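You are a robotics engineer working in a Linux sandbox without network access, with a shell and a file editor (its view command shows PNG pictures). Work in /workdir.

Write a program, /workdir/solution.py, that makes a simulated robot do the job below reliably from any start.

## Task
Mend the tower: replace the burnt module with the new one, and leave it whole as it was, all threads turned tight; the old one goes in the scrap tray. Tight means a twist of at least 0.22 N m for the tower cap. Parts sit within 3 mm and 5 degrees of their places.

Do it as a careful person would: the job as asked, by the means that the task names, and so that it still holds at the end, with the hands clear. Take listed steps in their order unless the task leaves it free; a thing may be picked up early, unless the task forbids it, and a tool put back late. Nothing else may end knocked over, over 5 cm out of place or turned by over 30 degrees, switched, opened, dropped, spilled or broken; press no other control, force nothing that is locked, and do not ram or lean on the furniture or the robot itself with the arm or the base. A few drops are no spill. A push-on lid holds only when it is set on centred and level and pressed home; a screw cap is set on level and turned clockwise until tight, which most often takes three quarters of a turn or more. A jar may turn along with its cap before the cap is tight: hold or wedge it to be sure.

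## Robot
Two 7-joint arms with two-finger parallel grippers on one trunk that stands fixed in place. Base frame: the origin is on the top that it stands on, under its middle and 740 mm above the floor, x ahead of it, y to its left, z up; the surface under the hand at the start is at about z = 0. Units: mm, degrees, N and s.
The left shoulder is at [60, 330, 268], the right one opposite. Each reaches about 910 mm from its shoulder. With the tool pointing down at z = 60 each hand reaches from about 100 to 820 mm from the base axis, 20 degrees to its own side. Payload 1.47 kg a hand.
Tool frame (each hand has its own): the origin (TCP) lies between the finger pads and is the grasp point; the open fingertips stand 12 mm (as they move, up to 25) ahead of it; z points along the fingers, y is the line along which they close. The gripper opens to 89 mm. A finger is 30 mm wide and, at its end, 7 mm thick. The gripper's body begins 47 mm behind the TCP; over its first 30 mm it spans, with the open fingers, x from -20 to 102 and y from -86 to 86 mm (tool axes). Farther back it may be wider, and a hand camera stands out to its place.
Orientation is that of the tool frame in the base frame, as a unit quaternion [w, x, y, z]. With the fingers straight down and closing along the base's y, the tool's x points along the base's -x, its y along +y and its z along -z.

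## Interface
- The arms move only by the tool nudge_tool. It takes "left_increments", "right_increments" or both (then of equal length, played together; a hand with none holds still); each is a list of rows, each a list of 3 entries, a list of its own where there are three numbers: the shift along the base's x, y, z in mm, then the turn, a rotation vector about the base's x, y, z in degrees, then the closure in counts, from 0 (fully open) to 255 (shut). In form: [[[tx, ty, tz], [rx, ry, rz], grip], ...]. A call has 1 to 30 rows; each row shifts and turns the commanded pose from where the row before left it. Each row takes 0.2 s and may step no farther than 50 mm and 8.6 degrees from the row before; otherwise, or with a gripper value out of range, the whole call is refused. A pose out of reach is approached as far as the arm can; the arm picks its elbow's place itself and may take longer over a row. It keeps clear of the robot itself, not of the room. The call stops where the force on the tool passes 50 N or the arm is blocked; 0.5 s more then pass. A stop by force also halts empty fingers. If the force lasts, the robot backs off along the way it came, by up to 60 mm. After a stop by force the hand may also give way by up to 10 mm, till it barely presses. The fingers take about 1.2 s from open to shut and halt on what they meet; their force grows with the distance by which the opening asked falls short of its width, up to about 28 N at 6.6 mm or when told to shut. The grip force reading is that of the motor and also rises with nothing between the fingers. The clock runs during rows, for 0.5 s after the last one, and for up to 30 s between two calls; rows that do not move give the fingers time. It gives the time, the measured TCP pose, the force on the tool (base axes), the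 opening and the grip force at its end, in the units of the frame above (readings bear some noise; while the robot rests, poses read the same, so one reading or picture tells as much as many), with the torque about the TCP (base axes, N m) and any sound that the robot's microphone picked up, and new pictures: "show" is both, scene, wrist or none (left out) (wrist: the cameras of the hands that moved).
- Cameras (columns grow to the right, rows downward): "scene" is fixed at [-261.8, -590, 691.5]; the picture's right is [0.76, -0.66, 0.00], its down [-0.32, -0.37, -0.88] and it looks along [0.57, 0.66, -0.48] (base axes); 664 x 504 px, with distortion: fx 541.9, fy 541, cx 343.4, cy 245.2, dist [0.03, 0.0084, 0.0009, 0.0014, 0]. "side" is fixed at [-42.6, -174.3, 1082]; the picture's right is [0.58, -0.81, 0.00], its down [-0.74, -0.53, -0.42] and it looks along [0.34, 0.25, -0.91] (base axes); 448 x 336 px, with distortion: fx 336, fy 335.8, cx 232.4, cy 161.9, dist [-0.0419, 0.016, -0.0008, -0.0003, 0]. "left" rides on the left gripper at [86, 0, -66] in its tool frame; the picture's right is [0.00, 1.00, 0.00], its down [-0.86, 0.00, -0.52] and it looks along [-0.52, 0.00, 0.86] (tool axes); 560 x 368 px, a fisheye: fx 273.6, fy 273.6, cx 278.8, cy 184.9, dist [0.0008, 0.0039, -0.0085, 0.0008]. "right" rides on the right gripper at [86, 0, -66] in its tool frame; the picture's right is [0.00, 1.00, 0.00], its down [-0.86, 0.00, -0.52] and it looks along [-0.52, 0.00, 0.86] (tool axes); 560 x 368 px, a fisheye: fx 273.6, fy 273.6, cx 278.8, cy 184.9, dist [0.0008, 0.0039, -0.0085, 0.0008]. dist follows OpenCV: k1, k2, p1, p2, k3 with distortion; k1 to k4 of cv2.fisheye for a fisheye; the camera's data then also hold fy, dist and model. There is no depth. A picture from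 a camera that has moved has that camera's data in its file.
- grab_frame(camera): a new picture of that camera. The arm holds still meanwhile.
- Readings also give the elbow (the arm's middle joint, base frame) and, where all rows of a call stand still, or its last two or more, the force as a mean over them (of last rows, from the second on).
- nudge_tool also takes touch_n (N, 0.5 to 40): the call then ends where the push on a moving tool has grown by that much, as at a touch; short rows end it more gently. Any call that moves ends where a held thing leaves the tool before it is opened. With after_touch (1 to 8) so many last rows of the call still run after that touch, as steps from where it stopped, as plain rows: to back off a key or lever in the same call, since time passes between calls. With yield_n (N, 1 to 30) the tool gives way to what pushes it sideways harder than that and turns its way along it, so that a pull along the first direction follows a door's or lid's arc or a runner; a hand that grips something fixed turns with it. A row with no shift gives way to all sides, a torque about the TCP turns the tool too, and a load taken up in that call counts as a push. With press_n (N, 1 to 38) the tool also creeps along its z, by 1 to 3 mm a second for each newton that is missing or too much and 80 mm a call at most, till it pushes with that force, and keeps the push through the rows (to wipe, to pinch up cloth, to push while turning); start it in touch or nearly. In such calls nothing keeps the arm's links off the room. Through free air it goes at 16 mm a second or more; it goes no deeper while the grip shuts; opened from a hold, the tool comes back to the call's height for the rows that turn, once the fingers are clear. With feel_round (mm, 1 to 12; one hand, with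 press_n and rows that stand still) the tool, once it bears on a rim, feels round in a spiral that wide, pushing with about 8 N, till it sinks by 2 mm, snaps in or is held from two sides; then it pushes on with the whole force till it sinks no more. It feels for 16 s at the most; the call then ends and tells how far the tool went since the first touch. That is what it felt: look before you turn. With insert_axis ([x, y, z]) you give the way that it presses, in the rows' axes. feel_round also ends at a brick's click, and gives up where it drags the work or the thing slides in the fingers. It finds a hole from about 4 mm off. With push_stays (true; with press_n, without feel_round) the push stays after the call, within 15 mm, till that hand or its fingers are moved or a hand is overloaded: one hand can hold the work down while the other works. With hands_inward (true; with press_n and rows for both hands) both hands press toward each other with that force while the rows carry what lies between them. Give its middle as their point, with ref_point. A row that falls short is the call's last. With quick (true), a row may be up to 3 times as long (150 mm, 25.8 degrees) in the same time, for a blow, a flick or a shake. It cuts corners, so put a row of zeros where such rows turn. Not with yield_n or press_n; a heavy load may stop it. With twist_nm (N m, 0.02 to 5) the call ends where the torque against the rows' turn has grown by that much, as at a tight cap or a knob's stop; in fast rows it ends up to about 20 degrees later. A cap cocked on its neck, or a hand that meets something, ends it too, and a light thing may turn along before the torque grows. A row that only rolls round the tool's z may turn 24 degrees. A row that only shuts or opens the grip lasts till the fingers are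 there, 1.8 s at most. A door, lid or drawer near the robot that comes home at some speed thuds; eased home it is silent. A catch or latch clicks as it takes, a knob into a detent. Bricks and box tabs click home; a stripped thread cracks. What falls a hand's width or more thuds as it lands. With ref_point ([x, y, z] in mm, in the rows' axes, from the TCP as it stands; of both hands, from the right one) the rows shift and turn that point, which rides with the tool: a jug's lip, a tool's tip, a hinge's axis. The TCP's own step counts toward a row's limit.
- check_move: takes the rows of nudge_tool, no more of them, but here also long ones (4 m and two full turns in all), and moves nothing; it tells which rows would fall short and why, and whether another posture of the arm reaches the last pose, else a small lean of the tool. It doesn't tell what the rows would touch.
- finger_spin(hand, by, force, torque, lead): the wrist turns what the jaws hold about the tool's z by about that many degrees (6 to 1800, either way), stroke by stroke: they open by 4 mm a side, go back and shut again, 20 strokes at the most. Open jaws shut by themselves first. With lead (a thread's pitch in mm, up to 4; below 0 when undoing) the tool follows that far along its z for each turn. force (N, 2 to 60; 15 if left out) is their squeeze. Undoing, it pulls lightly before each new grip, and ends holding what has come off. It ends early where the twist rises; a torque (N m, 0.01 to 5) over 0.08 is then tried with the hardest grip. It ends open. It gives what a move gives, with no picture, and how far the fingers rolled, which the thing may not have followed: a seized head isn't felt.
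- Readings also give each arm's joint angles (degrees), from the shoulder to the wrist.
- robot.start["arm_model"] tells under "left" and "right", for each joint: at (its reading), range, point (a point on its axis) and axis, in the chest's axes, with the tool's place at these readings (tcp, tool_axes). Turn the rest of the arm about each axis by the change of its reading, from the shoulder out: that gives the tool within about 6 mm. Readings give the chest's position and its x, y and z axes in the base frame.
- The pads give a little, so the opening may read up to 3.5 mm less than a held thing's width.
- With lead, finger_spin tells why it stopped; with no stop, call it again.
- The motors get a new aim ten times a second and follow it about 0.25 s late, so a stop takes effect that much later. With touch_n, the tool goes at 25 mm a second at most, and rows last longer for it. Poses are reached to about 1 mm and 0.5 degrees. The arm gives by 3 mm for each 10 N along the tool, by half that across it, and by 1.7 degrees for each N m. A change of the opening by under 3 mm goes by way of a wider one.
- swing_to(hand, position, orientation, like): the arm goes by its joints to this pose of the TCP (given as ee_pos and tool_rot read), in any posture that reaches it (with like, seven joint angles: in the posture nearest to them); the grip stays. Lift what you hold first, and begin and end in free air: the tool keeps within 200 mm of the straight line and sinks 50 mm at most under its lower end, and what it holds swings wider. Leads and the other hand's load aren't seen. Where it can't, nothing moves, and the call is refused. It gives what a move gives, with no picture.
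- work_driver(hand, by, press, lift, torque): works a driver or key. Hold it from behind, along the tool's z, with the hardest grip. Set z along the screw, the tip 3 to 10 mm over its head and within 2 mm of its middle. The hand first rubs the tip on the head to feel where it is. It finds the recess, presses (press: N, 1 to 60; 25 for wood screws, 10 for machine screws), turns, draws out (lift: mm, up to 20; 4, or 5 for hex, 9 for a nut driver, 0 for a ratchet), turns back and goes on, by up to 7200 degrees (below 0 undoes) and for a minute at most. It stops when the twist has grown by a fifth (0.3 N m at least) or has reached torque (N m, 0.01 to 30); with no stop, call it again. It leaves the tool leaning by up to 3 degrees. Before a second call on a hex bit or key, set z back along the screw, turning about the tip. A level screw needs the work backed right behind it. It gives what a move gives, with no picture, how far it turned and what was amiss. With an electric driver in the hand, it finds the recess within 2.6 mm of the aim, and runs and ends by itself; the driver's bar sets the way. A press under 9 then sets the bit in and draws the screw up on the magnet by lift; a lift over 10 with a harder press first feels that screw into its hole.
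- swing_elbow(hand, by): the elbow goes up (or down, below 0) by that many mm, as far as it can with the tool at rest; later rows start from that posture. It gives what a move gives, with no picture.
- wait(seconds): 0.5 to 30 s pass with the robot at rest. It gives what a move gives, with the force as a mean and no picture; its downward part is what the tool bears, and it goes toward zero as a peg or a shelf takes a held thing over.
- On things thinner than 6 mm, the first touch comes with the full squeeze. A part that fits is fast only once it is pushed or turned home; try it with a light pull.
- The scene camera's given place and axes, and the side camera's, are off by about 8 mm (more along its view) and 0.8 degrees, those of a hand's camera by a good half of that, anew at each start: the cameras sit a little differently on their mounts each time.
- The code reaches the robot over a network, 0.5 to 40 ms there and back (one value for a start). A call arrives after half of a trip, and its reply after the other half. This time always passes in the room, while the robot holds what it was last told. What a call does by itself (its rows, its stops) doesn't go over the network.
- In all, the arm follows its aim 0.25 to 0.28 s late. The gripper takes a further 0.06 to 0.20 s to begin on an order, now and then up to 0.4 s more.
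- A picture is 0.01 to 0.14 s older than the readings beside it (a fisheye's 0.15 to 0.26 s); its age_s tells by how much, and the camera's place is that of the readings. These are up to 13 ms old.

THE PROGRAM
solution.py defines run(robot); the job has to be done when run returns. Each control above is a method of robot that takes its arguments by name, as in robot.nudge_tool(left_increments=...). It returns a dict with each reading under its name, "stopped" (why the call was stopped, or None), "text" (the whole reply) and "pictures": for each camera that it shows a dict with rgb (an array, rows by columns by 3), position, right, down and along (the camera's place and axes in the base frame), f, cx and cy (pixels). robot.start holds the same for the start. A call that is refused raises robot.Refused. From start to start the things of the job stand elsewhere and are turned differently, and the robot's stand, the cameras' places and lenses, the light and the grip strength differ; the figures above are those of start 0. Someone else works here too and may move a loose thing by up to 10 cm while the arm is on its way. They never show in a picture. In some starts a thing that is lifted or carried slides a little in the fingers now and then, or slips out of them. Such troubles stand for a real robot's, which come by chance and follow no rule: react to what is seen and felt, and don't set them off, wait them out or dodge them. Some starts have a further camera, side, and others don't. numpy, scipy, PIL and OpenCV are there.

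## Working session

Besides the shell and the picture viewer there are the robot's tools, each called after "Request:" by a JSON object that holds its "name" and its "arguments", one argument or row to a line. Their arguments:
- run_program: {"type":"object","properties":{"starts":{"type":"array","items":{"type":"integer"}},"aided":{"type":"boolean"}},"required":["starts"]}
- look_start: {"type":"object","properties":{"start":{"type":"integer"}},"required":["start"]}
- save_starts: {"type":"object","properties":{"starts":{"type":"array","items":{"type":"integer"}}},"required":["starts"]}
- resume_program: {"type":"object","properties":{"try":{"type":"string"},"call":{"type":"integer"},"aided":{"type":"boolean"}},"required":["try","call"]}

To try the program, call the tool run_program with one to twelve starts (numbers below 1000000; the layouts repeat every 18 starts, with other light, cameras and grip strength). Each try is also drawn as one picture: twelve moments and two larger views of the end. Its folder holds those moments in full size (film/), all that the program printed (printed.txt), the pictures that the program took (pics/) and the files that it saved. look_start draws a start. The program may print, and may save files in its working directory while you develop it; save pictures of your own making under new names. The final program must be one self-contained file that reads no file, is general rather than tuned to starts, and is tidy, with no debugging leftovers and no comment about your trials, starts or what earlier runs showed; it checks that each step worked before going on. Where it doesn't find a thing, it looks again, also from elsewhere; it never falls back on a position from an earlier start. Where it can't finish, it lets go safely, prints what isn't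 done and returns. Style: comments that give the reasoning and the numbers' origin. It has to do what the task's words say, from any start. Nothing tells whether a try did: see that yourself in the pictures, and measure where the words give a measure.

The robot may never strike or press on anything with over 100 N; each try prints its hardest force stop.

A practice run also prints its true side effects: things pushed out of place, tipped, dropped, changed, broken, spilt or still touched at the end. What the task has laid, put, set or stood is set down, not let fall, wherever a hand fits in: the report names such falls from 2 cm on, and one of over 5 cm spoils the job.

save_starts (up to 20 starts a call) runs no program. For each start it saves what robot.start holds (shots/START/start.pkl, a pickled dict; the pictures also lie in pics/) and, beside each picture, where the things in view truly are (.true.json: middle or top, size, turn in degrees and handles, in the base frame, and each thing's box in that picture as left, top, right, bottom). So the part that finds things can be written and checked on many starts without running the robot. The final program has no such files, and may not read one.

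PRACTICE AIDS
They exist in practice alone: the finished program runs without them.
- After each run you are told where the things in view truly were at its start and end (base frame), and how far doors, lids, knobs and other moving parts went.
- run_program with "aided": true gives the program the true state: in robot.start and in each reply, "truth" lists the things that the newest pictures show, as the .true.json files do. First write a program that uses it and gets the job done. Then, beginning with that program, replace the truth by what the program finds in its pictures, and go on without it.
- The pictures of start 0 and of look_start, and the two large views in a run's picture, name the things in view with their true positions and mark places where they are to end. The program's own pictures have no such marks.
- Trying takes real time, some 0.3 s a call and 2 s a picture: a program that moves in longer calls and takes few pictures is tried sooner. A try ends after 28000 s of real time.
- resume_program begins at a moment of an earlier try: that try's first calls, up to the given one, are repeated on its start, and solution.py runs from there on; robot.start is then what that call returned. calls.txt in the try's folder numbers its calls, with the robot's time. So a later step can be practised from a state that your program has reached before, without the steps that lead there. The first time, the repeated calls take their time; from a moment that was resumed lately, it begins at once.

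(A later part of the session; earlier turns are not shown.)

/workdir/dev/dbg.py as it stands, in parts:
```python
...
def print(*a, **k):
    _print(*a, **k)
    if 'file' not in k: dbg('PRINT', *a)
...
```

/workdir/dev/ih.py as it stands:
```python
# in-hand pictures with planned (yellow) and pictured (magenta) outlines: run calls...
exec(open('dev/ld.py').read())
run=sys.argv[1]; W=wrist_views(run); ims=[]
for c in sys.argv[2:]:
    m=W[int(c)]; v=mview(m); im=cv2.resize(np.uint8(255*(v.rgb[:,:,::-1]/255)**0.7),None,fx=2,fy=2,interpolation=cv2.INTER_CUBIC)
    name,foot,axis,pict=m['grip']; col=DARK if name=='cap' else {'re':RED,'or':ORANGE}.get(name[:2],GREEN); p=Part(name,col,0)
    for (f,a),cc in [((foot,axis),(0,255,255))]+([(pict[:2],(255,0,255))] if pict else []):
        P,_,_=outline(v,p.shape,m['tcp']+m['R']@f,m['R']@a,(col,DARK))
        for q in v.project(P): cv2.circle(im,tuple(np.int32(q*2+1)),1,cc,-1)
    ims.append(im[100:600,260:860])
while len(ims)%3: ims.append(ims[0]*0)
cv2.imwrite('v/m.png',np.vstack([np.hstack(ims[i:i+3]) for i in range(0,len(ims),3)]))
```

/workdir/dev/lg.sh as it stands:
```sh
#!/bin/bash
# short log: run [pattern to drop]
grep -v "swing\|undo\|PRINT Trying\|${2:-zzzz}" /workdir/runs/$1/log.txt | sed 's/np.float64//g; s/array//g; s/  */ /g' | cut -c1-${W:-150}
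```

Request:
{"name": "run_program", "arguments": {
  "starts": [13,0,1,2,3,8],
  "aided": true
}}

```text
start 13: the program ran to its end; ended at 802 s after 544 calls; force stops 0; side effects: none; picture: runs/017_start13/film.png
truly, at the start (base frame, mm): new module middle [15.0, 105.0, 19.0], turned -20.0 degrees; orange module middle [40.0, -200.0, 72.0], turned 90.0 degrees; red module middle [40.0, -200.0, 104.0], turned 90.0 degrees; tower cap middle [40.0, -200.0, 128.0], turned 90.0 degrees; burnt module middle [40.0, -200.0, 41.0], turned 90.0 degrees; scrap top [50.0, -490.0, 4.0], turned 90.0 degrees
truly, at the end (base frame, mm): new module middle [41.0, -200.0, 41.0], turned -12.0 degrees; orange module middle [40.0, -199.0, 73.0], turned 3.0 degrees; red module middle [40.0, -199.0, 105.0], turned 104.0 degrees; tower cap middle [360.0, -74.0, 11.0], turned -13.0 degrees; burnt module middle [49.0, -485.0, 23.0], turned 0.0 degrees; scrap top [50.0, -490.0, 4.0], turned 90.0 degrees
Trying again: the arm was stopped on its way.
Trying again: no hand can get at the cap.
Trying again: no hand can get at the cap.
Trying again: no hand can get at the cap.
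Trying again: no hand can get at the cap.
Trying again: no hand can get at the cap.
Trying again: no hand can get at the cap.
Trying again: no hand can get at the cap.
Trying again: no hand can get at the cap.
Trying again: no hand can get at the cap.
Trying again: no hand can get at the cap.
Trying again: no hand can get at the cap.
Trying again: no hand can get at the cap.
Trying again: no hand can get at the cap.
Trying again: no hand can get at the cap.
Trying again: no hand can get at the cap.
Stopped: fifteen attempts at one step failed. Not done: screw the cap on tight; look the finished work over.
sim 802 s, 544 calls, real 696 s, cpu 73 s

start 0: the program ran to its end; ended at 539 s after 343 calls; force stops 0; side effects: none; picture: runs/017_start0/film.png
truly, at the start (base frame, mm): new module middle [221.0, -93.0, 19.0], turned 39.0 degrees; orange module middle [210.0, 100.0, 72.0], turned -90.0 degrees; red module middle [210.0, 100.0, 104.0], turned -90.0 degrees; tower cap middle [210.0, 100.0, 128.0], turned -90.0 degrees; burnt module middle [210.0, 100.0, 41.0], turned -90.0 degrees; scrap top [200.0, 390.0, 4.0], turned -90.0 degrees; hard hat middle [430.0, 620.0, 70.0], turned -70.0 degrees; notebook middle [370.0, -450.0, 7.0], turned -96.0 degrees; tower leaflet middle [525.0, 201.0, 133.0], turned -87.0 degrees; scrap tray middle [200.0, 390.0, 15.0], turned -90.0 degrees
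truly, at the end (base frame, mm): new module middle [210.0, 100.0, 41.0], turned -31.0 degrees; orange module middle [211.0, 100.0, 72.0], turned 160.0 degrees; red module middle [210.0, 100.0, 104.0], turned -149.0 degrees; tower cap middle [210.0, 100.0, 128.0], turned 161.0 degrees; burnt module middle [205.0, 390.0, 23.0], turned -120.0 degrees; scrap top [200.0, 390.0, 4.0], turned -90.0 degrees; scrap tray middle [200.0, 390.0, 15.0], turned -90.0 degrees
The tower is mended.
sim 539 s, 343 calls, real 485 s, cpu 31 s

start 1: the program ran to its end; ended at 516 s after 327 calls; force stops 0; side effects: none; picture: runs/017_start1/film.png
truly, at the start (base frame, mm): new module middle [217.0, -253.0, 19.0], turned -165.0 degrees; orange module middle [210.0, -50.0, 72.0], turned -90.0 degrees; red module middle [210.0, -50.0, 104.0], turned -90.0 degrees; tower cap middle [210.0, -50.0, 128.0], turned -90.0 degrees; burnt module middle [210.0, -50.0, 41.0], turned -90.0 degrees; scrap top [200.0, 240.0, 4.0], turned -90.0 degrees; tower leaflet middle [521.0, -108.0, 133.0], turned -108.0 degrees
truly, at the end (base frame, mm): new module middle [210.0, -50.0, 41.0], turned -124.0 degrees; orange module middle [210.0, -50.0, 72.0], turned 69.0 degrees; red module middle [210.0, -49.0, 104.0], turned -179.0 degrees; tower cap middle [210.0, -50.0, 128.0], turned -83.0 degrees; burnt module middle [206.0, 245.0, 23.0], turned 170.0 degrees; scrap top [200.0, 240.0, 4.0], turned -90.0 degrees; scrap tray middle [200.0, 240.0, 15.0], turned -90.0 degrees; hard hat middle [430.0, 470.0, 70.0], turned -70.0 degrees
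The tower is mended.
sim 516 s, 327 calls, real 469 s, cpu 27 s

start 2: the program ran to its end; ended at 477 s after 315 calls; force stops 0; side effects: none; picture: runs/017_start2/film.png
truly, at the start (base frame, mm): new module middle [293.0, -9.0, 19.0], turned 12.0 degrees; orange module middle [400.0, 40.0, 72.0], turned 180.0 degrees; red module middle [400.0, 40.0, 104.0], turned -180.0 degrees; tower cap middle [400.0, 40.0, 128.0], turned -180.0 degrees; burnt module middle [400.0, 40.0, 41.0], turned 180.0 degrees; scrap top [690.0, 50.0, 4.0], turned 180.0 degrees; tower leaflet middle [478.0, -272.0, 133.0], turned -161.0 degrees
truly, at the end (base frame, mm): new module middle [401.0, 40.0, 41.0], turned 22.0 degrees; orange module middle [400.0, 40.0, 72.0], turned 110.0 degrees; red module middle [401.0, 40.0, 104.0], turned 70.0 degrees; tower cap middle [400.0, 40.0, 128.0], turned 116.0 degrees; burnt module middle [685.0, 51.0, 23.0], turned -91.0 degrees; scrap top [690.0, 50.0, 4.0], turned 180.0 degrees; tower leaflet middle [478.0, -272.0, 133.0], turned -161.0 degrees
The tower is mended.
sim 477 s, 315 calls, real 426 s, cpu 22 s

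start 3: the program ran to its end; ended at 704 s after 448 calls; force stops 0; side effects: none; picture: runs/017_start3/film.png
truly, at the start (base frame, mm): new module middle [240.0, -63.0, 19.0], turned 133.0 degrees; orange module middle [260.0, 200.0, 72.0], turned -90.0 degrees; red module middle [260.0, 200.0, 104.0], turned -90.0 degrees; tower cap middle [260.0, 200.0, 128.0], turned -90.0 degrees; burnt module middle [260.0, 200.0, 41.0], turned -90.0 degrees; scrap top [250.0, 490.0, 4.0], turned -90.0 degrees; tower leaflet middle [572.0, 321.0, 133.0], turned -104.0 degrees; scrap tray middle [250.0, 490.0, 15.0], turned -90.0 degrees
truly, at the end (base frame, mm): new module middle [259.0, 200.0, 41.0], turned 93.0 degrees; orange module middle [260.0, 199.0, 72.0], turned -128.0 degrees; red module middle [260.0, 200.0, 104.0], turned 50.0 degrees; tower cap middle [260.0, 200.0, 128.0], turned -77.0 degrees; burnt module middle [245.0, 489.0, 23.0], turned -60.0 degrees; scrap top [250.0, 490.0, 4.0], turned -90.0 degrees; tower leaflet middle [572.0, 321.0, 133.0], turned -104.0 degrees
Trying again: the arm was stopped on its way.
Trying again: the arm was stopped on its way.
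The tower is mended.
sim 704 s, 448 calls, real 619 s, cpu 49 s

start 8: the program ran to its end; ended at 604 s after 367 calls; force stops 0; side effects: none; picture: runs/017_start8/film.png
truly, at the start (base frame, mm): new module middle [199.0, -339.0, 19.0], turned -172.0 degrees; orange module middle [160.0, -200.0, 72.0], turned -90.0 degrees; red module middle [160.0, -200.0, 104.0], turned -90.0 degrees; tower cap middle [160.0, -200.0, 128.0], turned -90.0 degrees; burnt module middle [160.0, -200.0, 41.0], turned -90.0 degrees; scrap top [150.0, 90.0, 4.0], turned -90.0 degrees; tower leaflet middle [455.0, -297.0, 133.0], turned -107.0 degrees; scrap tray middle [150.0, 90.0, 15.0], turned -90.0 degrees
truly, at the end (base frame, mm): new module middle [160.0, -200.0, 41.0], turned -172.0 degrees; orange module middle [160.0, -200.0, 72.0], turned -1.0 degrees; red module middle [160.0, -200.0, 104.0], turned 130.0 degrees; tower cap middle [160.0, -200.0, 128.0], turned -48.0 degrees; burnt module middle [146.0, 95.0, 23.0], turned -150.0 degrees; scrap top [150.0, 90.0, 4.0], turned -90.0 degrees; tower leaflet middle [455.0, -297.0, 133.0], turned -107.0 degrees; scrap tray middle [150.0, 90.0, 15.0], turned -90.0 degrees
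The tower is mended.
sim 604 s, 367 calls, real 529 s, cpu 41 s
```

```bash
cd /workdir; W=220 dev/lg.sh 017_start13 "grip\|do up\|TRUTH-seen" | tail -120
```

```text
[29 44s] room at [ 40.15 -196.78 0. ] 28.28
[40 58s] room at [ 16.63 107.68 0. ] 124.5
[47 67s] SHORT nudge_tool ["right hand out of reach, approached as far as the arm can: row 8 (row 8: the arm would meet the robot's body; short by 6.0 mm and 1.0 degrees)"]
[49 67s] SHORT check_move ["right hand would fall short: row 1 (row 1: the arm would meet the robot's body; short by 130.0 mm and 22.0 degrees; no clear posture reaches the last pose from here)"]
[49 67s] RETRY the robot refused the way
[49 67s] room at [ 50. -485. 0.] 98.99
[52 72s] room at [ 40.15 -196.78 0. ] 50.0
[56 77s] room at [ 16.63 107.68 0. ] 124.5
[62 89s] room at [ 50. -485. 0.] 179.16
[62 89s] == choose an arm
[62 89s] arm left [(7.1), (3.1), None, None]
[62 89s] arm right [None, (3.1), (5.6), (2.7)]
[62 89s] == unscrew the cap
[62 89s] way cap left 0.0 7.26 3.27
[88 121s] RETRY the robot refused the way
[100 140s] RETRY the right arm found no clear route
[105 154s] calib left [-3.14 3.52 4.34 -0.43 0.21 0.07] [ 39.84 -200.07 0. ] 0.69
[105 154s] way cap left 0.0 6.63 2.35
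[137 203s] SHORT nudge_tool ['left hand out of reach, approached as far as the arm can: row 1 (row 1: the arm would meet the other arm; short by 0.0 mm and 3.0 degrees)']
[138 205s] SHORT nudge_tool ['left hand out of reach, approached as far as the arm can: row 6 (row 6: the arm would meet the other arm; short by 0.0 mm and 5.0 degrees)']
[139 206s] SHORT nudge_tool ['left hand out of reach, approached as far as the arm can: row 1 (row 1: the arm would meet the other arm; short by 1.0 mm and 6.0 degrees)']
[140 207s] SHORT nudge_tool ['left hand out of reach, approached as far as the arm can: row 1 (row 1: the arm would meet the other arm; short by 1.0 mm and 6.0 degrees)']
[141 207s] SHORT nudge_tool ['left hand out of reach, approached as far as the arm can: row 1 (row 1: the arm would meet the other arm; short by 1.0 mm and 6.0 degrees)']
[142 208s] SHORT nudge_tool ['left hand out of reach, approached as far as the arm can: row 1 (row 1: the arm would meet the other arm; short by 1.0 mm and 6.0 degrees)']
[162 235s] SHORT nudge_tool ['left hand out of reach, approached as far as the arm can: row 3 (row 3: the arm would meet the other arm; short by 0.0 mm and 5.0 degrees)']
[168 242s] SHORT nudge_tool ['left hand out of reach, approached as far as the arm can: row 2 (row 2: the arm would meet the other arm; short by 1.0 mm and 15.0 degrees)']
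[169 243s] SHORT nudge_tool ['left hand out of reach, approached as far as the arm can: row 1 (row 1: the arm would meet the other arm; short by 1.0 mm and 6.0 degrees)']
[170 244s] SHORT nudge_tool ['left hand out of reach, approached as far as the arm can: row 1 (row 1: the arm would meet the other arm; short by 1.0 mm and 6.0 degrees)']
[171 244s] SHORT nudge_tool ['left hand out of reach, approached as far as the arm can: row 1 (row 1: the arm would meet the other arm; short by 1.0 mm and 6.0 degrees)']
[172 245s] SHORT nudge_tool ['left hand out of reach, approached as far as the arm can: row 1 (row 1: the arm would meet the other arm; short by 1.0 mm and 6.0 degrees)']
[173 246s] SHORT nudge_tool ['left hand out of reach, approached as far as the arm can: row 1 (row 1: the arm would meet the other arm; short by 0.0 mm and 6.0 degrees)']
[185 262s] SHORT nudge_tool ['left hand out of reach, approached as far as the arm can: row 1 (row 1: the arm would meet the other arm; short by 0.0 mm and 10.0 degrees)']
[191 270s] SHORT nudge_tool ['left hand out of reach, approached as far as the arm can: row 2 (row 2: the arm would meet the other arm; short by 0.0 mm and 12.0 degrees)']
[222 313s] SHORT nudge_tool ['left hand out of reach, approached as far as the arm can: row 1 (row 1: the arm would meet the other arm; short by 0.0 mm and 17.0 degrees)']
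[226 317s] SHORT nudge_tool ['left hand out of reach, approached as far as the arm can: row 1 (row 1: the arm would meet the other arm; short by 0.0 mm and 12.0 degrees)']
[230 321s] SHORT nudge_tool ['left hand out of reach, approached as far as the arm can: row 1 (row 1: the arm would meet the other arm; short by 0.0 mm and 8.0 degrees)']
[239 334s] SHORT nudge_tool ['left hand out of reach, approached as far as the arm can: row 3 (row 3: the arm would meet the other arm; short by 1.0 mm and 20.0 degrees)']
[244 340s] SHORT nudge_tool ['left hand out of reach, approached as far as the arm can: row 1 (row 1: the arm would meet the other arm; short by 0.0 mm and 15.0 degrees)']
[248 345s] SHORT nudge_tool ['left hand out of reach, approached as far as the arm can: row 1 (row 1: the arm would meet the other arm; short by 0.0 mm and 19.0 degrees)']
[258 356s] SHORT nudge_tool ['left hand out of reach, approached as far as the arm can: row 1 (row 1: the arm would meet the other arm; short by 1.0 mm and 10.0 degrees)']
[262 361s] SHORT nudge_tool ['left hand out of reach, approached as far as the arm can: row 1 (row 1: the arm would meet the other arm; short by 1.0 mm and 10.0 degrees)']
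[266 365s] SHORT nudge_tool ['left hand out of reach, approached as far as the arm can: row 2 (row 2: the arm would meet the other arm; short by 0.0 mm and 3.0 degrees)']
[268 367s] SHORT nudge_tool ['left hand out of reach, approached as far as the arm can: row 2 (row 2: the arm would meet the other arm; short by 0.0 mm and 13.0 degrees)']
[269 368s] SHORT nudge_tool ['left hand out of reach, approached as far as the arm can: row 1 (row 1: the arm would meet the other arm; short by 0.0 mm and 4.0 degrees)']
[270 369s] SHORT nudge_tool ['left hand out of reach, approached as far as the arm can: row 1 (row 1: the arm would meet the other arm; short by 1.0 mm and 4.0 degrees)']
[271 369s] SHORT nudge_tool ['left hand out of reach, approached as far as the arm can: row 1 (row 1: the arm would meet the other arm; short by 1.0 mm and 4.0 degrees)']
[272 370s] SHORT nudge_tool ['left hand out of reach, approached as far as the arm can: row 1 (row 1: the arm would meet the other arm; short by 0.0 mm and 4.0 degrees)']
[282 383s] SHORT nudge_tool ['left hand out of reach, approached as far as the arm can: row 1 (row 1: the arm would meet the other arm; short by 1.0 mm and 10.0 degrees)']
[288 391s] SOUND heard: thud
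[288 391s] RETRY the arm was stopped on its way
[288 391s] RETRY the cap is not in the fingers
[293 397s] search cap [ 81.7 -193.54 20. ] 0.78 [([358.03, -74.48, 21. ]), ([ 0., 0., -1.])]
[298 403s] search cap [358.03 -74.48 20. ] 0.8 [([357.53, -74.65, 21. ]), ([ 0., 0., -1.])]
[304 410s] found again cap [360.22 -74.78 0. ] [0. 0. 1.]
[304 410s] == take off the red module
[304 410s] way red module left 0.0 2.6 2.68
[323 438s] set down red module 0.2 [ 0.1 -1.4 0.2]
[328 444s] refresh red module 0.9 [ 201.39 -149.9 0. ] [0. 0. 1.] [ 200.65 -149.66 0.2 ]
[328 444s] == take off the orange module
[328 444s] way orange module left 0.0 2.21 2.96
[351 478s] set down orange module 0.5 [-0.1 -0.6 0.8]
[356 483s] refresh orange module 0.91 [250.46 -50.75 0. ] [0. 0. 1.] [250.29 -50.62 0.5 ]
[356 483s] == put the burnt module in the scrap tray
[356 483s] way burnt module left 32.0 2.65 None
[356 483s] way burnt module right 32.0 3.12 5.62
[375 519s] calib right [ 2.21 -3.72 -1.27 -0.42 -0.01 0.12] [ 40.01 -200. 0. ] 0.79
[375 519s] way burnt module right 32.0 2.47 4.96
[392 544s] tray 0.92 [ 45. -490. 0.] [ 50. -485. 0.]
[394 550s] set down burnt module 4.2 [ 0.7 -0.3 0.3]
[399 555s] refresh burnt module 0.63 [ 48.53 -484.61 4. ] [0. 0. 1.] [ 49.58 -485.2 4.2 ]
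[399 555s] == fit the new module
[399 555s] way new module right 0.0 3.56 None
[399 555s] way new module right 32.0 3.21 2.97
[410 574s] refresh new module 0.96 [ 15.2 103.91 0. ] [0. 0. 1.] [ 16.63 107.68 0. ]
[414 580s] refresh new module 0.8 [ 14.65 103.52 0. ] [0. 0. 1.] [ 15.2 103.91 0. ]
[430 599s] 135.0 over rod [ 0.22 -0.9 135. ]
[431 604s] 106.5 on rod [ -0.48 -1.6 106.5 ] [-0.3 1.6 -0.2]
[432 608s] 22.1 slide [-0.43 -0.97 22.1 ] [0. 0. 0.4] stopped in row 22 (right hand): the force on the tool changed by as much as was asked; the commanded pose now lies on the row's line, as far along as the tool got
[435 611s] on rod? new module [((0.49), (0.4)), (0.0, (96.0)), (0.0, (103.0))]
[436 615s] == put the orange module back
[436 615s] way orange module right 0.0 2.53 None
[436 615s] way orange module right 32.0 2.31 2.24
[440 618s] refresh orange module 0.93 [250.82 -50.73 0. ] [0. 0. 1.] [250.46 -50.75 0. ]
[444 623s] refresh orange module 0.73 [251.12 -51.48 0. ] [0. 0. 1.] [250.82 -50.73 0. ]
[461 642s] 135.01 over rod [ 0.04 -0.74 135.01]
[462 645s] 117.31 on rod [ 1.04 -0.64 117.31] [-0.9 -0.1 -0.6]
[463 670s] 54.24 felt [ 0.86 -0.23 54.24] 6.9, 16.1, 167.9, 17.5, 70.9, 6.8]
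right_elbow: [10.6, -404.5, 549.3]
right joints allow a turn about the tool's z of: [230.0, -260.0]
the right tool went since the first touch: [0.3, 0.2, -0.1]
chest position: [0.0, -0.0, 268.0]
chest axes: [[1.0, 0.0, 0.0], [0.0, 1.0, -0.0001], [0.0, 0.0001, 1.0]]
[464 671s] 54.23 slide [ 0.88 -0.05 54.23] [-1.9 -0.6 1.9] stopped in row 3 (right hand): the force on the tool changed by as much as was asked; the commanded pose now lies on the row's line, as far along as the tool got
[467 673s] on rod? orange module [((0.55), (0.1)), (0.0, (64.0)), (0.0, (71.0))]
[468 676s] == put the red module back
[468 676s] way red module right 0.0 3.35 None
[468 676s] way red module right 32.0 2.26 1.99
[472 679s] refresh red module 0.94 [ 201.12 -150.69 0. ] [0. 0. 1.] [ 201.39 -149.9 0. ]
[476 684s] refresh red module 0.72 [ 200.32 -151.27 0. ] [0. 0. 1.] [ 201.12 -150.69 0. ]
[492 702s] 134.98 over rod [ 0.43 0.07 134.98]
[493 706s] 105.78 on rod [ 0.33 0.67 105.78] [-0.2 -0.5 -0.3]
[494 709s] 86.08 slide [-0.27 0.37 86.08] [-0.3 0. 0.5] stopped in row 10 (right hand): the force on the tool changed by as much as was asked; the commanded pose now lies on the row's line, as far along as the tool got
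[497 711s] on rod? red module [((0.5), (-0.0)), ((0.0), (32.0)), ((0.0), (39.0))]
[498 713s] == screw the cap on tight
[501 718s] RETRY no hand can get at the cap
[505 725s] RETRY no hand can get at the cap
[508 730s] RETRY no hand can get at the cap
[511 738s] RETRY no hand can get at the cap
[514 745s] RETRY no hand can get at the cap
[517 748s] RETRY no hand can get at the cap
[520 752s] RETRY no hand can get at the cap
[523 757s] RETRY no hand can get at the cap
[526 766s] RETRY no hand can get at the cap
[529 772s] RETRY no hand can get at the cap
[532 777s] RETRY no hand can get at the cap
[535 782s] RETRY no hand can get at the cap
[538 787s] RETRY no hand can get at the cap
[541 795s] RETRY no hand can get at the cap
[544 802s] RETRY no hand can get at the cap
[544 802s] PRINT Stopped: fifteen attempts at one step failed. Not done: screw the cap on tight; look the finished work over.
```

```bash
cd /workdir && for s in 13 0 1 2 3 8; do echo "== $s"; grep -h "STOP\|SLID\|twists\|SOUND\|felt\|SHORT\|REFUSED" runs/017_start$s/log.txt | sed 's/  */ /g' | cut -c1-220; done
```

```text
== 13
[31 49s] REFUSED swing_to right [ 38. -126. 543.] [ 95. -48. -2. 105. 5. 106. -33.]
[44 65s] REFUSED swing_to right [ -8. 150. 416.] [106. -9. -10. 100. 5. 75. -24.]
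[45 65s] REFUSED swing_to right [-111. -88. 421.] [112. -37. 5. 119. 9. 93. -45.]
[47 67s] SHORT nudge_tool ["right hand out of reach, approached as far as the arm can: row 8 (row 8: the arm would meet the robot's body; short by 6.0 mm and 1.0 degrees)"]
[48 67s] REFUSED swing_to right [-77. 34. 429.] [109. -23. -2. 109. 7. 84. -35.]
[49 67s] SHORT check_move ["right hand would fall short: row 1 (row 1: the arm would meet the robot's body; short by 130.0 mm and 22.0 degrees; no clear posture reaches the last pose from here)"]
[76 114s] REFUSED swing_to right [ 331. -404. 550.] [ 66. -34. -38. 78. -25. 129. 5.]
[78 115s] REFUSED swing_to right [ 269. -293. 605.] [ 76. -34. -24. 71. -18. 133. -5.]
[81 117s] REFUSED swing_to right [ 331. -404. 550.] [ 66. -34. -38. 78. -25. 129. 5.]
[84 120s] REFUSED swing_to right [ 324. -396. 483.] [ 62. -47. -33. 100. -27. 119. 12.]
[85 120s] REFUSED swing_to right [ 331. -402. 518.] [ 68. -42. -35. 88. -28. 125. 11.]
[88 121s] REFUSED swing_to right [ 324. -396. 483.] [ 62. -47. -33. 100. -27. 119. 12.]
[137 203s] SHORT nudge_tool ['left hand out of reach, approached as far as the arm can: row 1 (row 1: the arm would meet the other arm; short by 0.0 mm and 3.0 degrees)']
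[138 205s] SHORT nudge_tool ['left hand out of reach, approached as far as the arm can: row 6 (row 6: the arm would meet the other arm; short by 0.0 mm and 5.0 degrees)']
[139 206s] SHORT nudge_tool ['left hand out of reach, approached as far as the arm can: row 1 (row 1: the arm would meet the other arm; short by 1.0 mm and 6.0 degrees)']
[140 207s] SHORT nudge_tool ['left hand out of reach, approached as far as the arm can: row 1 (row 1: the arm would meet the other arm; short by 1.0 mm and 6.0 degrees)']
[141 207s] SHORT nudge_tool ['left hand out of reach, approached as far as the arm can: row 1 (row 1: the arm would meet the other arm; short by 1.0 mm and 6.0 degrees)']
[142 208s] SHORT nudge_tool ['left hand out of reach, approached as far as the arm can: row 1 (row 1: the arm would meet the other arm; short by 1.0 mm and 6.0 degrees)']
[162 235s] SHORT nudge_tool ['left hand out of reach, approached as far as the arm can: row 3 (row 3: the arm would meet the other arm; short by 0.0 mm and 5.0 degrees)']
[168 242s] SHORT nudge_tool ['left hand out of reach, approached as far as the arm can: row 2 (row 2: the arm would meet the other arm; short by 1.0 mm and 15.0 degrees)']
[169 243s] SHORT nudge_tool ['left hand out of reach, approached as far as the arm can: row 1 (row 1: the arm would meet the other arm; short by 1.0 mm and 6.0 degrees)']
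[170 244s] SHORT nudge_tool ['left hand out of reach, approached as far as the arm can: row 1 (row 1: the arm would meet the other arm; short by 1.0 mm and 6.0 degrees)']
[171 244s] SHORT nudge_tool ['left hand out of reach, approached as far as the arm can: row 1 (row 1: the arm would meet the other arm; short by 1.0 mm and 6.0 degrees)']
[172 245s] SHORT nudge_tool ['left hand out of reach, approached as far as the arm can: row 1 (row 1: the arm would meet the other arm; short by 1.0 mm and 6.0 degrees)']
[173 246s] SHORT nudge_tool ['left hand out of reach, approached as far as the arm can: row 1 (row 1: the arm would meet the other arm; short by 0.0 mm and 6.0 degrees)']
[185 262s] SHORT nudge_tool ['left hand out of reach, approached as far as the arm can: row 1 (row 1: the arm would meet the other arm; short by 0.0 mm and 10.0 degrees)']
[191 270s] SHORT nudge_tool ['left hand out of reach, approached as far as the arm can: row 2 (row 2: the arm would meet the other arm; short by 0.0 mm and 12.0 degrees)']
[222 313s] SHORT nudge_tool ['left hand out of reach, approached as far as the arm can: row 1 (row 1: the arm would meet the other arm; short by 0.0 mm and 17.0 degrees)']
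[226 317s] SHORT nudge_tool ['left hand out of reach, approached as far as the arm can: row 1 (row 1: the arm would meet the other arm; short by 0.0 mm and 12.0 degrees)']
[230 321s] SHORT nudge_tool ['left hand out of reach, approached as far as the arm can: row 1 (row 1: the arm would meet the other arm; short by 0.0 mm and 8.0 degrees)']
[239 334s] SHORT nudge_tool ['left hand out of reach, approached as far as the arm can: row 3 (row 3: the arm would meet the other arm; short by 1.0 mm and 20.0 degrees)']
[244 340s] SHORT nudge_tool ['left hand out of reach, approached as far as the arm can: row 1 (row 1: the arm would meet the other arm; short by 0.0 mm and 15.0 degrees)']
[248 345s] SHORT nudge_tool ['left hand out of reach, approached as far as the arm can: row 1 (row 1: the arm would meet the other arm; short by 0.0 mm and 19.0 degrees)']
[258 356s] SHORT nudge_tool ['left hand out of reach, approached as far as the arm can: row 1 (row 1: the arm would meet the other arm; short by 1.0 mm and 10.0 degrees)']
[262 361s] SHORT nudge_tool ['left hand out of reach, approached as far as the arm can: row 1 (row 1: the arm would meet the other arm; short by 1.0 mm and 10.0 degrees)']
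[266 365s] SHORT nudge_tool ['left hand out of reach, approached as far as the arm can: row 2 (row 2: the arm would meet the other arm; short by 0.0 mm and 3.0 degrees)']
[268 367s] SHORT nudge_tool ['left hand out of reach, approached as far as the arm can: row 2 (row 2: the arm would meet the other arm; short by 0.0 mm and 13.0 degrees)']
[269 368s] SHORT nudge_tool ['left hand out of reach, approached as far as the arm can: row 1 (row 1: the arm would meet the other arm; short by 0.0 mm and 4.0 degrees)']
[270 369s] SHORT nudge_tool ['left hand out of reach, approached as far as the arm can: row 1 (row 1: the arm would meet the other arm; short by 1.0 mm and 4.0 degrees)']
[271 369s] SHORT nudge_tool ['left hand out of reach, approached as far as the arm can: row 1 (row 1: the arm would meet the other arm; short by 1.0 mm and 4.0 degrees)']
[272 370s] SHORT nudge_tool ['left hand out of reach, approached as far as the arm can: row 1 (row 1: the arm would meet the other arm; short by 0.0 mm and 4.0 degrees)']
[282 383s] SHORT nudge_tool ['left hand out of reach, approached as far as the arm can: row 1 (row 1: the arm would meet the other arm; short by 1.0 mm and 10.0 degrees)']
[288 391s] STOP swing_to stopped (left hand): the held thing left the tool; the commanded pose is now the measured one
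[288 391s] SOUND heard: thud
[463 670s] 54.24 felt [ 0.86 -0.23 54.24] 6.9, 16.1, 167.9, 17.5, 70.9, 6.8]
== 0
[152 263s] grip burnt module shift [-7.35 -0.38 10.66] tip 4.19 share 0.46 open 50.2 SLID
[158 273s] grip burnt module shift [ 6.5 -0.34 -11.26] tip 5.46 share 0.56 open 50.2 SLID
[163 278s] REFUSED swing_to right [208. 388. 96.] [70. 61. -1. 50. 34. 67. 87.]
[331 524s] twists [0.12 0.28 0.32 0.39 0.51]
== 1
[202 329s] REFUSED swing_to right [294. -30. 281.] [ -61. 5. 110. 109. 5. 93. -122.]
[314 499s] twists [0.2 0.14 0.34 0.29 0.38 0.51 0.56]
== 2
[303 466s] twists [0.18 0.17 0.23 0.23 0.43 0.45]
== 3
[216 367s] 48.31 felt [-0.56 -0.39 48.31] .4, 2.4, -14.3, 67.4, 0.5, 110.2, -27.9]
[237 396s] STOP swing_to stopped (left hand): the held thing left the tool; the commanded pose is now the measured one
[237 396s] SOUND heard: thud
[332 530s] STOP swing_to stopped (left hand): the held thing left the tool; the commanded pose is now the measured one
[436 690s] twists [ 0.14 -0.01 -0.09 0.32 0.35 0.39 0.68]
== 8
[36 68s] REFUSED swing_to right [ 315. -645. 439.] [ 46. -41. -58. 90. -36. 110. 84.]
[40 72s] REFUSED swing_to right [ 315. -645. 439.] [ 46. -41. -58. 90. -36. 110. 84.]
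[308 510s] 120.41 felt [ -0.17 -1.07 120.41] 8.2, 39.5, 120.9, 105.8, -33.1, 96.0, 0.8]
[352 585s] twists [0.2 0.22 0.32 0.33 0.28 0.56 0.67]
```

```bash
cd /workdir && sed -n '/^\[28[0-9] /,/^\[305 /p' runs/017_start13/log.txt | cut -c1-200 | head -40; echo; W=200 dev/lg.sh 017_start3 "do up" | sed -n '/fit the new/,$p' | grep -v "^chest\|^left\|^right"
```

```text
[282 383s] SHORT nudge_tool ['left hand out of reach, approached as far as the arm can: row 1 (row 1: the arm would meet the other arm; short by 1.0 mm and 10.0 degrees)']
[282 383s] undo 4.46 122.1 [  40.3 -200.4  148.1] [-0.3 -0.6 -0.3] [  28.2   67.7   93.1  104.7  -67.8   87.2 -142.6]
[286 388s] grip cap shift [ 0.51 -0.21  0.66] tip 3.72 share 0.41 open 48.4 
[287 390s]   swing left [  41. -199.  254.] [  30.   61.  101.   95.  -60.   97. -146.] 
[288 391s] STOP swing_to stopped (left hand): the held thing left the tool; the commanded pose is now the measured one
[288 391s] SOUND heard: thud
[288 391s]   swing left [ 200. -100.   91.] [ -4.  48.  84. 127. -57.  62. -99.] off 38
[288 391s] RETRY the arm was stopped on its way
[288 391s] PRINT Trying again: the arm was stopped on its way.
[288 391s] RETRY the cap is not in the fingers
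[291 396s]   swing left [ 82. -84. 300.] [  -0.   52.  117.  115.  -45.   94. -145.] 
[293 397s] search cap [  81.7  -193.54   20.  ] 0.78 [array([358.03, -74.48,  21.  ]), array([ 0.,  0., -1.])]
[296 402s]   swing left [179. -74. 262.] [-13.  44. 115. 122. -53.  90. -63.] 
[298 403s] search cap [358.03 -74.48  20.  ] 0.8 [array([357.53, -74.65,  21.  ]), array([ 0.,  0., -1.])]
[298 403s]    TRUTH-seen cap [2.47 0.65 0.5 ] tilt 0 180
[299 406s]   swing left [ 297. -110.   80.] [  4.  52.  77. 114. -68.  76. -40.] 
[302 409s]   swing left [297. -40.  80.] [ -25.   30.   83.  141.  -66.   40. -102.] 
[304 410s]    TRUTH-seen cap [-0.22  0.78  0.5 ] tilt 0 0
[304 410s] found again cap [360.22 -74.78   0.  ] [0. 0. 1.]
[304 410s] == take off the red module
[304 410s] way red module left 0.0 2.6 2.68
[305 414s]   swing left [ 170. -100.  195.] [  18.   19.   67.  110.  -21.   79. -108.] 

[187 320s] == fit the new module
[187 320s] way new module left 0.0 2.2 None
[187 320s] way new module left 32.0 2.41 1.85
[197 334s] refresh new module 0.92 [239.92 -63.25 0. ] [0. 0. 1.] [242.56 -57.71 0. ]
[197 334s] TRUTH-seen new module [0.08 0.25 0.5 ] tilt 0 0
[201 340s] refresh new module 0.68 [239.02 -63.01 0. ] [0. 0. 1.] [239.92 -63.25 0. ]
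[201 340s] TRUTH-seen new module [0.98 0.01 0.5 ] tilt 0 0
[206 346s] grip new module shift [-0.86 -0.2 0.99] tip 0.87 share 0.56 open 50.3 
[211 350s] grip new module shift [-1.47 -0.23 0.45] tip 1.42 share 0.55 open 50.3 
[214 354s] 134.89 over rod [ -0. 0.15 134.89]
[215 357s] 117.69 on rod [ -0.6 0.35 117.69] [-0.2 0.4 0.6]
[216 367s] 48.31 felt [-0.56 -0.39 48.31] .4, 2.4, -14.3, 67.4, 0.5, 110.2, -27.9]
the left tool went since the first touch: [-0.1, -1.0, -69.3]
[217 369s] 22.01 slide [-0.06 -0.39 22.01] [ 0. -0.6 0.6] stopped in row 12 (left hand): the force on the tool changed by as much as was asked; the commanded pose now lies on the row's line, as far al
[220 372s] on rod? new module [((0.56), (0.3)), (0.0, (96.0)), (0.0, (103.0))]
[221 375s] == put the orange module back
[221 375s] way orange module left 0.0 2.02 4.26
[226 381s] refresh orange module 0.69 [450.13 -48.94 0. ] [0. 0. 1.] [450.26 -49.53 0. ]
[226 381s] TRUTH-seen orange module [-0.13 -0.06 0.5 ] tilt 0 0
[230 387s] refresh orange module 0.94 [449.8 -49.18 0. ] [0. 0. 1.] [450.13 -48.94 0. ]
[230 387s] TRUTH-seen orange module [0.2 0.18 0.5 ] tilt 0 0
[236 394s] grip orange module shift [ 0.14 -0.21 -0.76] tip 0.95 share 0.73 open 50.0 
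[237 396s] SOUND heard: thud
[237 396s] RETRY the arm was stopped on its way
[237 396s] RETRY the orange module is not in the fingers
[242 402s] search orange module [300.48 66.59 20. ] 0.87 [([ 412.33, -139.88, 25. ]), ([0.07, 1. , 0. ])]
[247 409s] search orange module [ 412.33 -139.88 20. ] 0.86 [([ 415.43, -103.03, 25. ]), ([-0.12, -0.99, 0. ])]
[247 409s] TRUTH-seen orange module [-0.15 0.39 0. ] tilt 90 90
[255 420s] TRUTH-seen orange module [-0.02 0.15 0. ] tilt 90 90
[255 420s] found again orange module [ 411.92 -139.62 25. ] [0.06 1. 0. ]
[255 420s] way orange module left 32.0 5.47 1.94
[261 431s] refresh orange module 0.93 [ 412.34 -139.34 25. ] [0.06 1. 0. ] [ 411.92 -139.62 25. ]
[261 431s] TRUTH-seen orange module [-0.37 -0.13 0. ] tilt 90 90
[265 437s] refresh orange module 0.95 [ 412.43 -139.36 25. ] [0.05 1. 0. ] [ 412.34 -139.34 25. ]
[265 437s] TRUTH-seen orange module [-0.35 -0.12 0. ] tilt 90 90
[271 444s] grip orange module shift [-0.54 -0.12 0.34] tip 0.46 share 0.65 open 49.9 
[277 452s] grip orange module shift [-0.1 -0.14 -0.31] tip 0.38 share 0.72 open 49.9 
[283 460s] 135.02 over rod [ -0.42 -0.36 135.02]
[284 464s] 106.12 on rod [ -0.92 -0.66 106.12] [ 0.4 0.1 -0.7]
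[285 468s] 54.32 slide [-0.82 -0.86 54.32] [0.9 0.4 1. ] stopped in row 16 (left hand): the force on the tool changed by as much as was asked; the commanded pose now lies on the row's line, as far alo
[288 470s] on rod? orange module [((0.45), (0.4)), (0.0, (64.0)), (0.0, (71.0))]
[289 473s] == put the red module back
[289 473s] way red module left 0.0 2.32 3.53
[293 476s] refresh red module 0.96 [346.23 49.98 0. ] [0. 0. 1.] [346.25 49.81 0. ]
[293 476s] TRUTH-seen red module [-0.23 0.02 0.5 ] tilt 0 0
[297 482s] refresh red module 0.94 [345.86 49.98 0. ] [0. 0. 1.] [346.23 49.98 0. ]
[297 482s] TRUTH-seen red module [0.14 0.02 0.5 ] tilt 0 0
[302 488s] grip red module shift [ 0.1 -0.27 -1.38] tip 0.93 share 0.64 open 49.3 
[306 492s] grip red module shift [-0.05 -0.37 -1.28] tip 0.87 share 0.67 open 49.3 
[312 500s] 135.6 over rod [ -0.23 0.14 135.6 ]
[313 504s] 106.5 on rod [ 0.07 0.24 106.5 ] [ 0.6 -0.3 -0.7]
[314 507s] 86.0 slide [ 0.37 -0.16 86. ] [-0.5 0. 0.5] stopped in row 10 (left hand): the force on the tool changed by as much as was asked; the commanded pose now lies on the row's line, as far along
[317 509s] on rod? red module [((0.59), (1.3)), ((0.18), (9.9)), ((0.14), (16.1))]
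[318 512s] == screw the cap on tight
[318 512s] way cap left 0.0 2.55 5.37
[323 517s] refresh cap 0.98 [149.38 99.55 0. ] [0. 0. 1.] [148.99 100.08 0. ]
[323 517s] TRUTH-seen cap [0.62 0.45 0.5 ] tilt 0 0
[327 522s] refresh cap 0.93 [148.33 99.61 0. ] [0. 0. 1.] [149.38 99.55 0. ]
[327 522s] TRUTH-seen cap [1.67 0.39 0.5 ] tilt 0 0
[331 527s] grip cap shift [-0.17 -0.23 0.63] tip 3.51 share 0.63 open 48.5 
[332 530s] RETRY the arm was stopped on its way
[332 530s] RETRY the cap is not in the fingers
[338 538s] on rod? cap [((0.09), (7.4)), ((0.09), (7.4)), ((0.09), (7.4))]
[345 548s] search cap [259.68 184.07 20. ] 0.48 [([101.46, 347.78, 21. ]), ([ 0., 0., -1.])]
[353 562s] search cap [257.19 29.92 20. ] 0.91 [([256.11, 35.49, 0. ]), ([0., 0., 1.])]
[353 562s] TRUTH-seen cap [-0.11 1.51 0.5 ] tilt 0 0
[359 571s] TRUTH-seen cap [-0.79 -0.23 0.5 ] tilt 0 0
[359 571s] found again cap [256.79 37.23 0. ] [0. 0. 1.]
[359 571s] way cap left 0.0 2.28 5.39
[363 577s] refresh cap 0.97 [256.17 36.61 0. ] [0. 0. 1.] [256.79 37.23 0. ]
[363 577s] TRUTH-seen cap [-0.17 0.39 0.5 ] tilt 0 0
[367 582s] refresh cap 0.87 [256.31 36.35 0. ] [0. 0. 1.] [256.17 36.61 0. ]
[367 582s] TRUTH-seen cap [-0.31 0.65 0.5 ] tilt 0 0
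[376 593s] grip cap shift [ 0.04 -0.24 0.41] tip 4.15 share 0.47 open 49.1 
[380 598s] grip cap shift [ 0.05 -0.27 0.09] tip 3.93 share 0.57 open 49.1 
[389 608s] 134.9 over rod [ -0.67 -0.11 134.9 ]
[390 611s] TRUTH-model [-0.32 -0.69 -1.3 ] tilt 0 0.23
[390 611s] 122.5 on rod [ 0.54 0.6 122.5 ] [ 1.4 -0.6 0.4]
[436 690s] twists [ 0.14 -0.01 -0.09 0.32 0.35 0.39 0.68]
[439 693s] on rod? cap [((0.74), (-0.9)), ((0.74), (-0.9)), ((0.74), (-0.9))]
[440 694s] == look the finished work over
[445 700s] refresh burnt module 0.57 [246.18 488.5 4. ] [0. 0. 1.] [245.27 489.71 4. ]
[445 700s] TRUTH-seen burnt module [-1.18 0.5 0.5 ] tilt 0 0
[448 704s] search whole tower [259.77 200.05 20. ] 0.87 [([260.63, 199.13, 0. ]), ([0., 0., 1.])]
[448 704s] PRINT The tower is mended.
```

View /workdir/runs/017_start13/film.png

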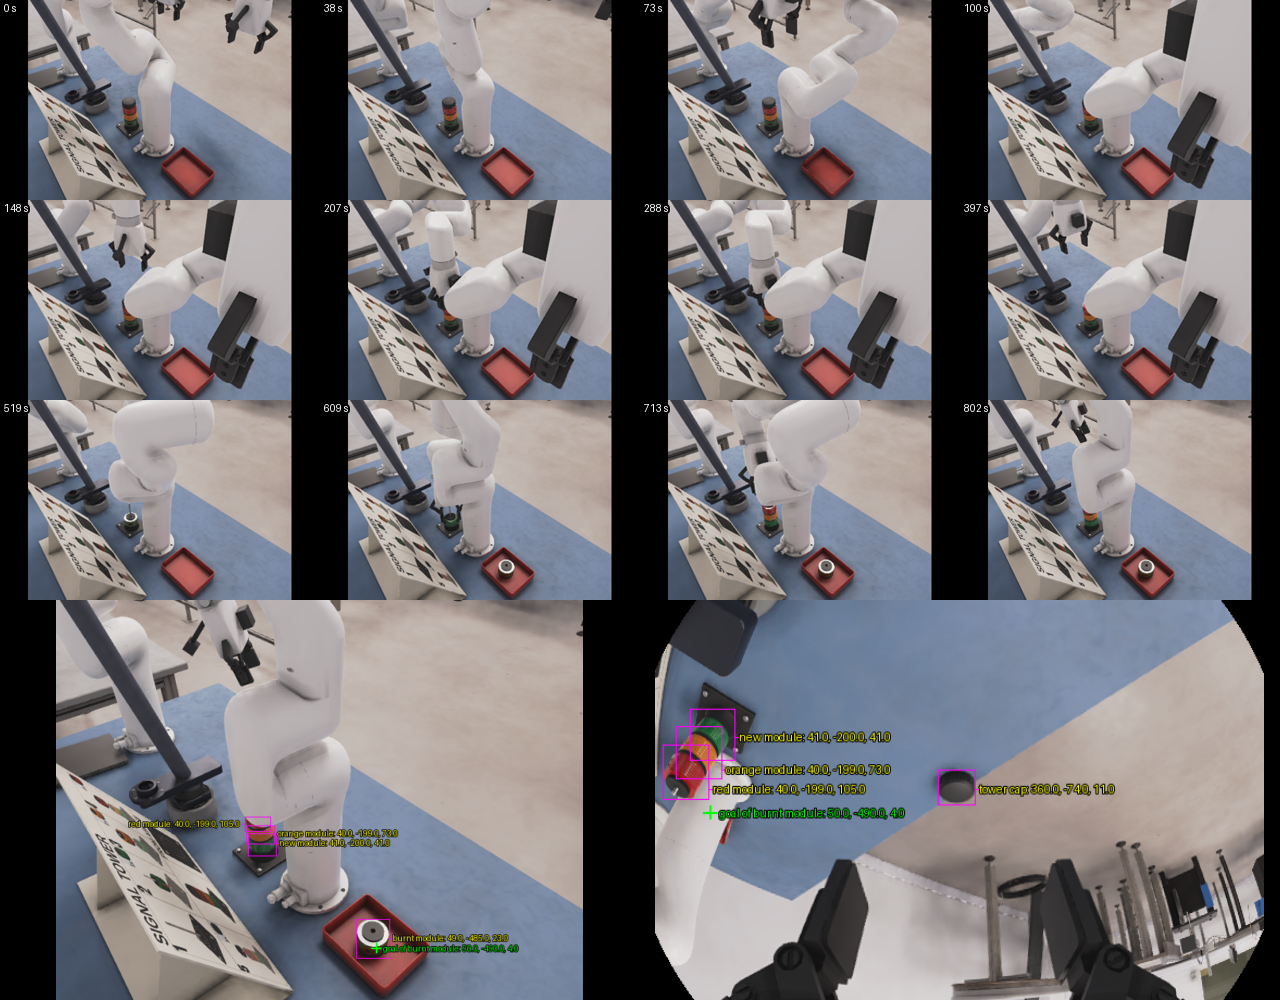

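```bash
cd /workdir && grep -n "swing_to" runs/017_start13/calls.txt | sed -n '1,6p' | cut -c1-300; sed -n '284,292p' runs/017_start13/calls.txt | cut -c1-260; sed -n '74,88p' runs/017_start13/calls.txt | cut -c1-200; sed -i 's/name,foot,axis,pict=m\[.grip.\]/name,foot,axis,pict=m["grip"]/' dev/ih.py; python3 dev/ih.py runs/017_start0 152 158
```

```text
3:3 7.2 s swing_to
4:4 8.9 s swing_to
5:5 10.0 s swing_to
6:6 11.8 s swing_to
7:7 13.1 s swing_to
8:8 17.1 s swing_to
284 398.1 s grab_frame
285 398.1 s grab_frame
286 401.9 s swing_to
287 403.1 s wait
288 403.1 s grab_frame
289 405.5 s swing_to
290 406.7 s wait
291 406.7 s grab_frame
292 409.0 s swing_to
74 117.2 s nudge_tool
75 117.2 s check_move
76 119.8 s nudge_tool
77 119.8 s check_move
78 120.9 s nudge_tool
79 122.7 s swing_to
80 124.9 s swing_to
81 126.3 s swing_to
82 129.1 s swing_to
83 130.3 s wait
84 130.3 s grab_frame
85 134.7 s swing_to
86 135.9 s wait
87 135.9 s grab_frame
88 139.2 s swing_to
```

View /workdir/v/m.png

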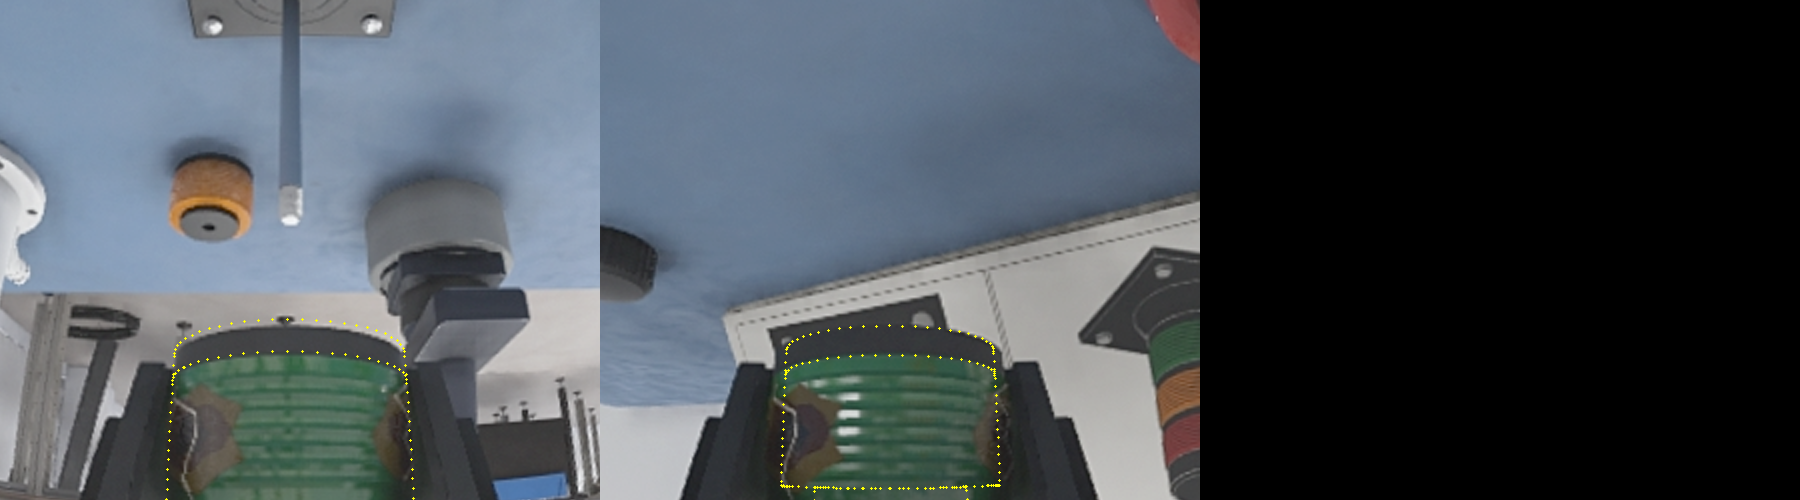

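```bash
cd /workdir && cat > /tmp/a.py <<'EOF'
import re,numpy as np
for run in ('017_start3','017_start2'):
    T={}
    for l in open(f'runs/{run}/calls.txt'):
        p=l.split(); T[int(p[0])]=float(p[1])
    prev=None
    for l in open(f'runs/{run}/log.txt'):
        m=re.match(r'\[(\d+) .*swing (\w+) \[(.*?)\] \[(.*?)\]',l)
        if m:
            c=int(m[1]); p=np.array(m[3].split(),float); q=np.array(m[4].split(),float)
            if prev and prev[0]==c-1 and prev[1]==m[2]: print(c,round(np.linalg.norm(p-prev[2])),np.abs(q-prev[3]).max(),np.abs(q-prev[3]).argmax(),round(T[c]-T[c-1],1))
            prev=c,m[2],p,q
EOF
python3 /tmp/a.py; head -12 runs/017_start3/calls.txt; head -12 runs/017_start3/log.txt | cut -c1-150
```

```text
4 352 58.0 3 2.0
6 294 141.0 0 3.5
7 130 24.0 3 1.2
17 292 90.0 6 2.5
18 302 89.0 6 2.4
19 130 23.0 3 1.2
23 410 62.0 2 2.0
24 465 61.0 2 2.6
25 220 61.0 3 1.9
35 76 213.0 6 4.8
36 60 11.0 5 0.9
40 84 246.0 6 5.5
41 60 10.0 5 0.9
45 130 19.0 5 1.1
49 308 41.0 3 1.5
51 328 40.0 2 1.7
52 383 41.0 2 2.2
69 167 48.0 2 2.0
109 60 10.0 4 0.9
121 155 34.0 3 1.5
132 238 39.0 6 1.5
152 220 35.0 5 2.2
164 255 29.0 3 2.0
165 60 11.0 5 0.9
175 353 48.0 3 2.5
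176 160 28.0 5 1.2
177 60 13.0 5 1.0
189 472 57.0 5 1.9
191 90 15.0 5 1.2
192 279 36.0 6 2.1
193 313 36.0 6 1.6
194 220 30.0 5 1.3
208 263 43.0 6 1.6
223 519 92.0 5 2.5
249 312 137.0 6 3.4
250 130 18.0 5 1.1
257 172 42.0 4 1.6
258 180 12.0 5 1.7
273 351 94.0 6 3.4
274 97 24.0 6 1.2
320 60 13.0 2 1.0
336 179 82.0 6 2.4
340 301 51.0 3 1.7
341 362 60.0 1 2.1
342 190 58.0 1 1.8
343 60 9.0 3 0.9
349 219 60.0 2 2.0
350 360 60.0 2 2.6
351 130 25.0 3 1.2
4 210 104.0 0 2.7
5 130 42.0 3 1.5
36 220 35.0 5 1.4
43 60 172.0 6 4.0
81 220 25.0 5 1.2
93 154 13.0 0 1.0
104 197 77.0 6 2.2
116 168 20.0 3 1.8
126 303 100.0 6 2.7
146 324 54.0 6 1.8
158 226 44.0 6 1.6
159 61 10.0 5 0.9
172 60 10.0 5 0.9
199 60 8.0 5 0.9
226 60 7.0 5 0.9
241 60 8.0 2 0.9
255 102 55.0 6 1.7
256 99 54.0 6 1.9
257 60 10.0 5 0.9
1 1.3 s nudge_tool
2 2.2 s nudge_tool
3 6.9 s swing_to
4 8.9 s swing_to
5 11.1 s swing_to
6 14.6 s swing_to
7 15.8 s swing_to
8 17.0 s wait
9 17.0 s grab_frame
10 19.4 s swing_to
11 20.6 s wait
12 20.6 s grab_frame
[0 0s] == find the tower, the new module and the scrap tray
[3 7s]   swing right [ 331. -104.  589.] [-14.  -9.  43.  60.   8. 121. -40.] 
[4 9s]   swing right [ 363. -391.  388.] [-67. -42.  34. 118.  22.  98. -12.] 
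[5 11s]   swing left [360. 396. 633.] [-64.  -6.  36.  47.  16. 132. 168.] off 6
[6 15s]   swing left [362. 183. 430.] [ 77. -31. -33. 106. -17. 100.  30.] off 5
[7 16s]   swing left [362. 183. 300.] [ 75. -37. -37. 130. -21.  81.  32.] off 4
[9 17s] search tower [255.97 211.19  20.  ] 0.8 [array([264.39, 202.78,   0.  ]), array([0., 0., 1.])]
[10 19s]   swing left [218.  30. 262.] [ 85. -17. -15. 127. -13.  83. -31.] 
[13 24s]   swing left [232. 212. 319.] [  63.  -45.  -21.  135.   -7.  101. -147.] 
[16 29s]   swing left [252. 222. 575.] [  68.  -15.  -31.   66.    3.  143. -154.] 
[17 31s]   swing left [379. 426. 409.] [ 56.   6. -85.  86.  13. 125. -64.] 
[18 34s]   swing left [166. 640. 392.] [  46.   27. -140.  106.   23.  108.   25.] 
```

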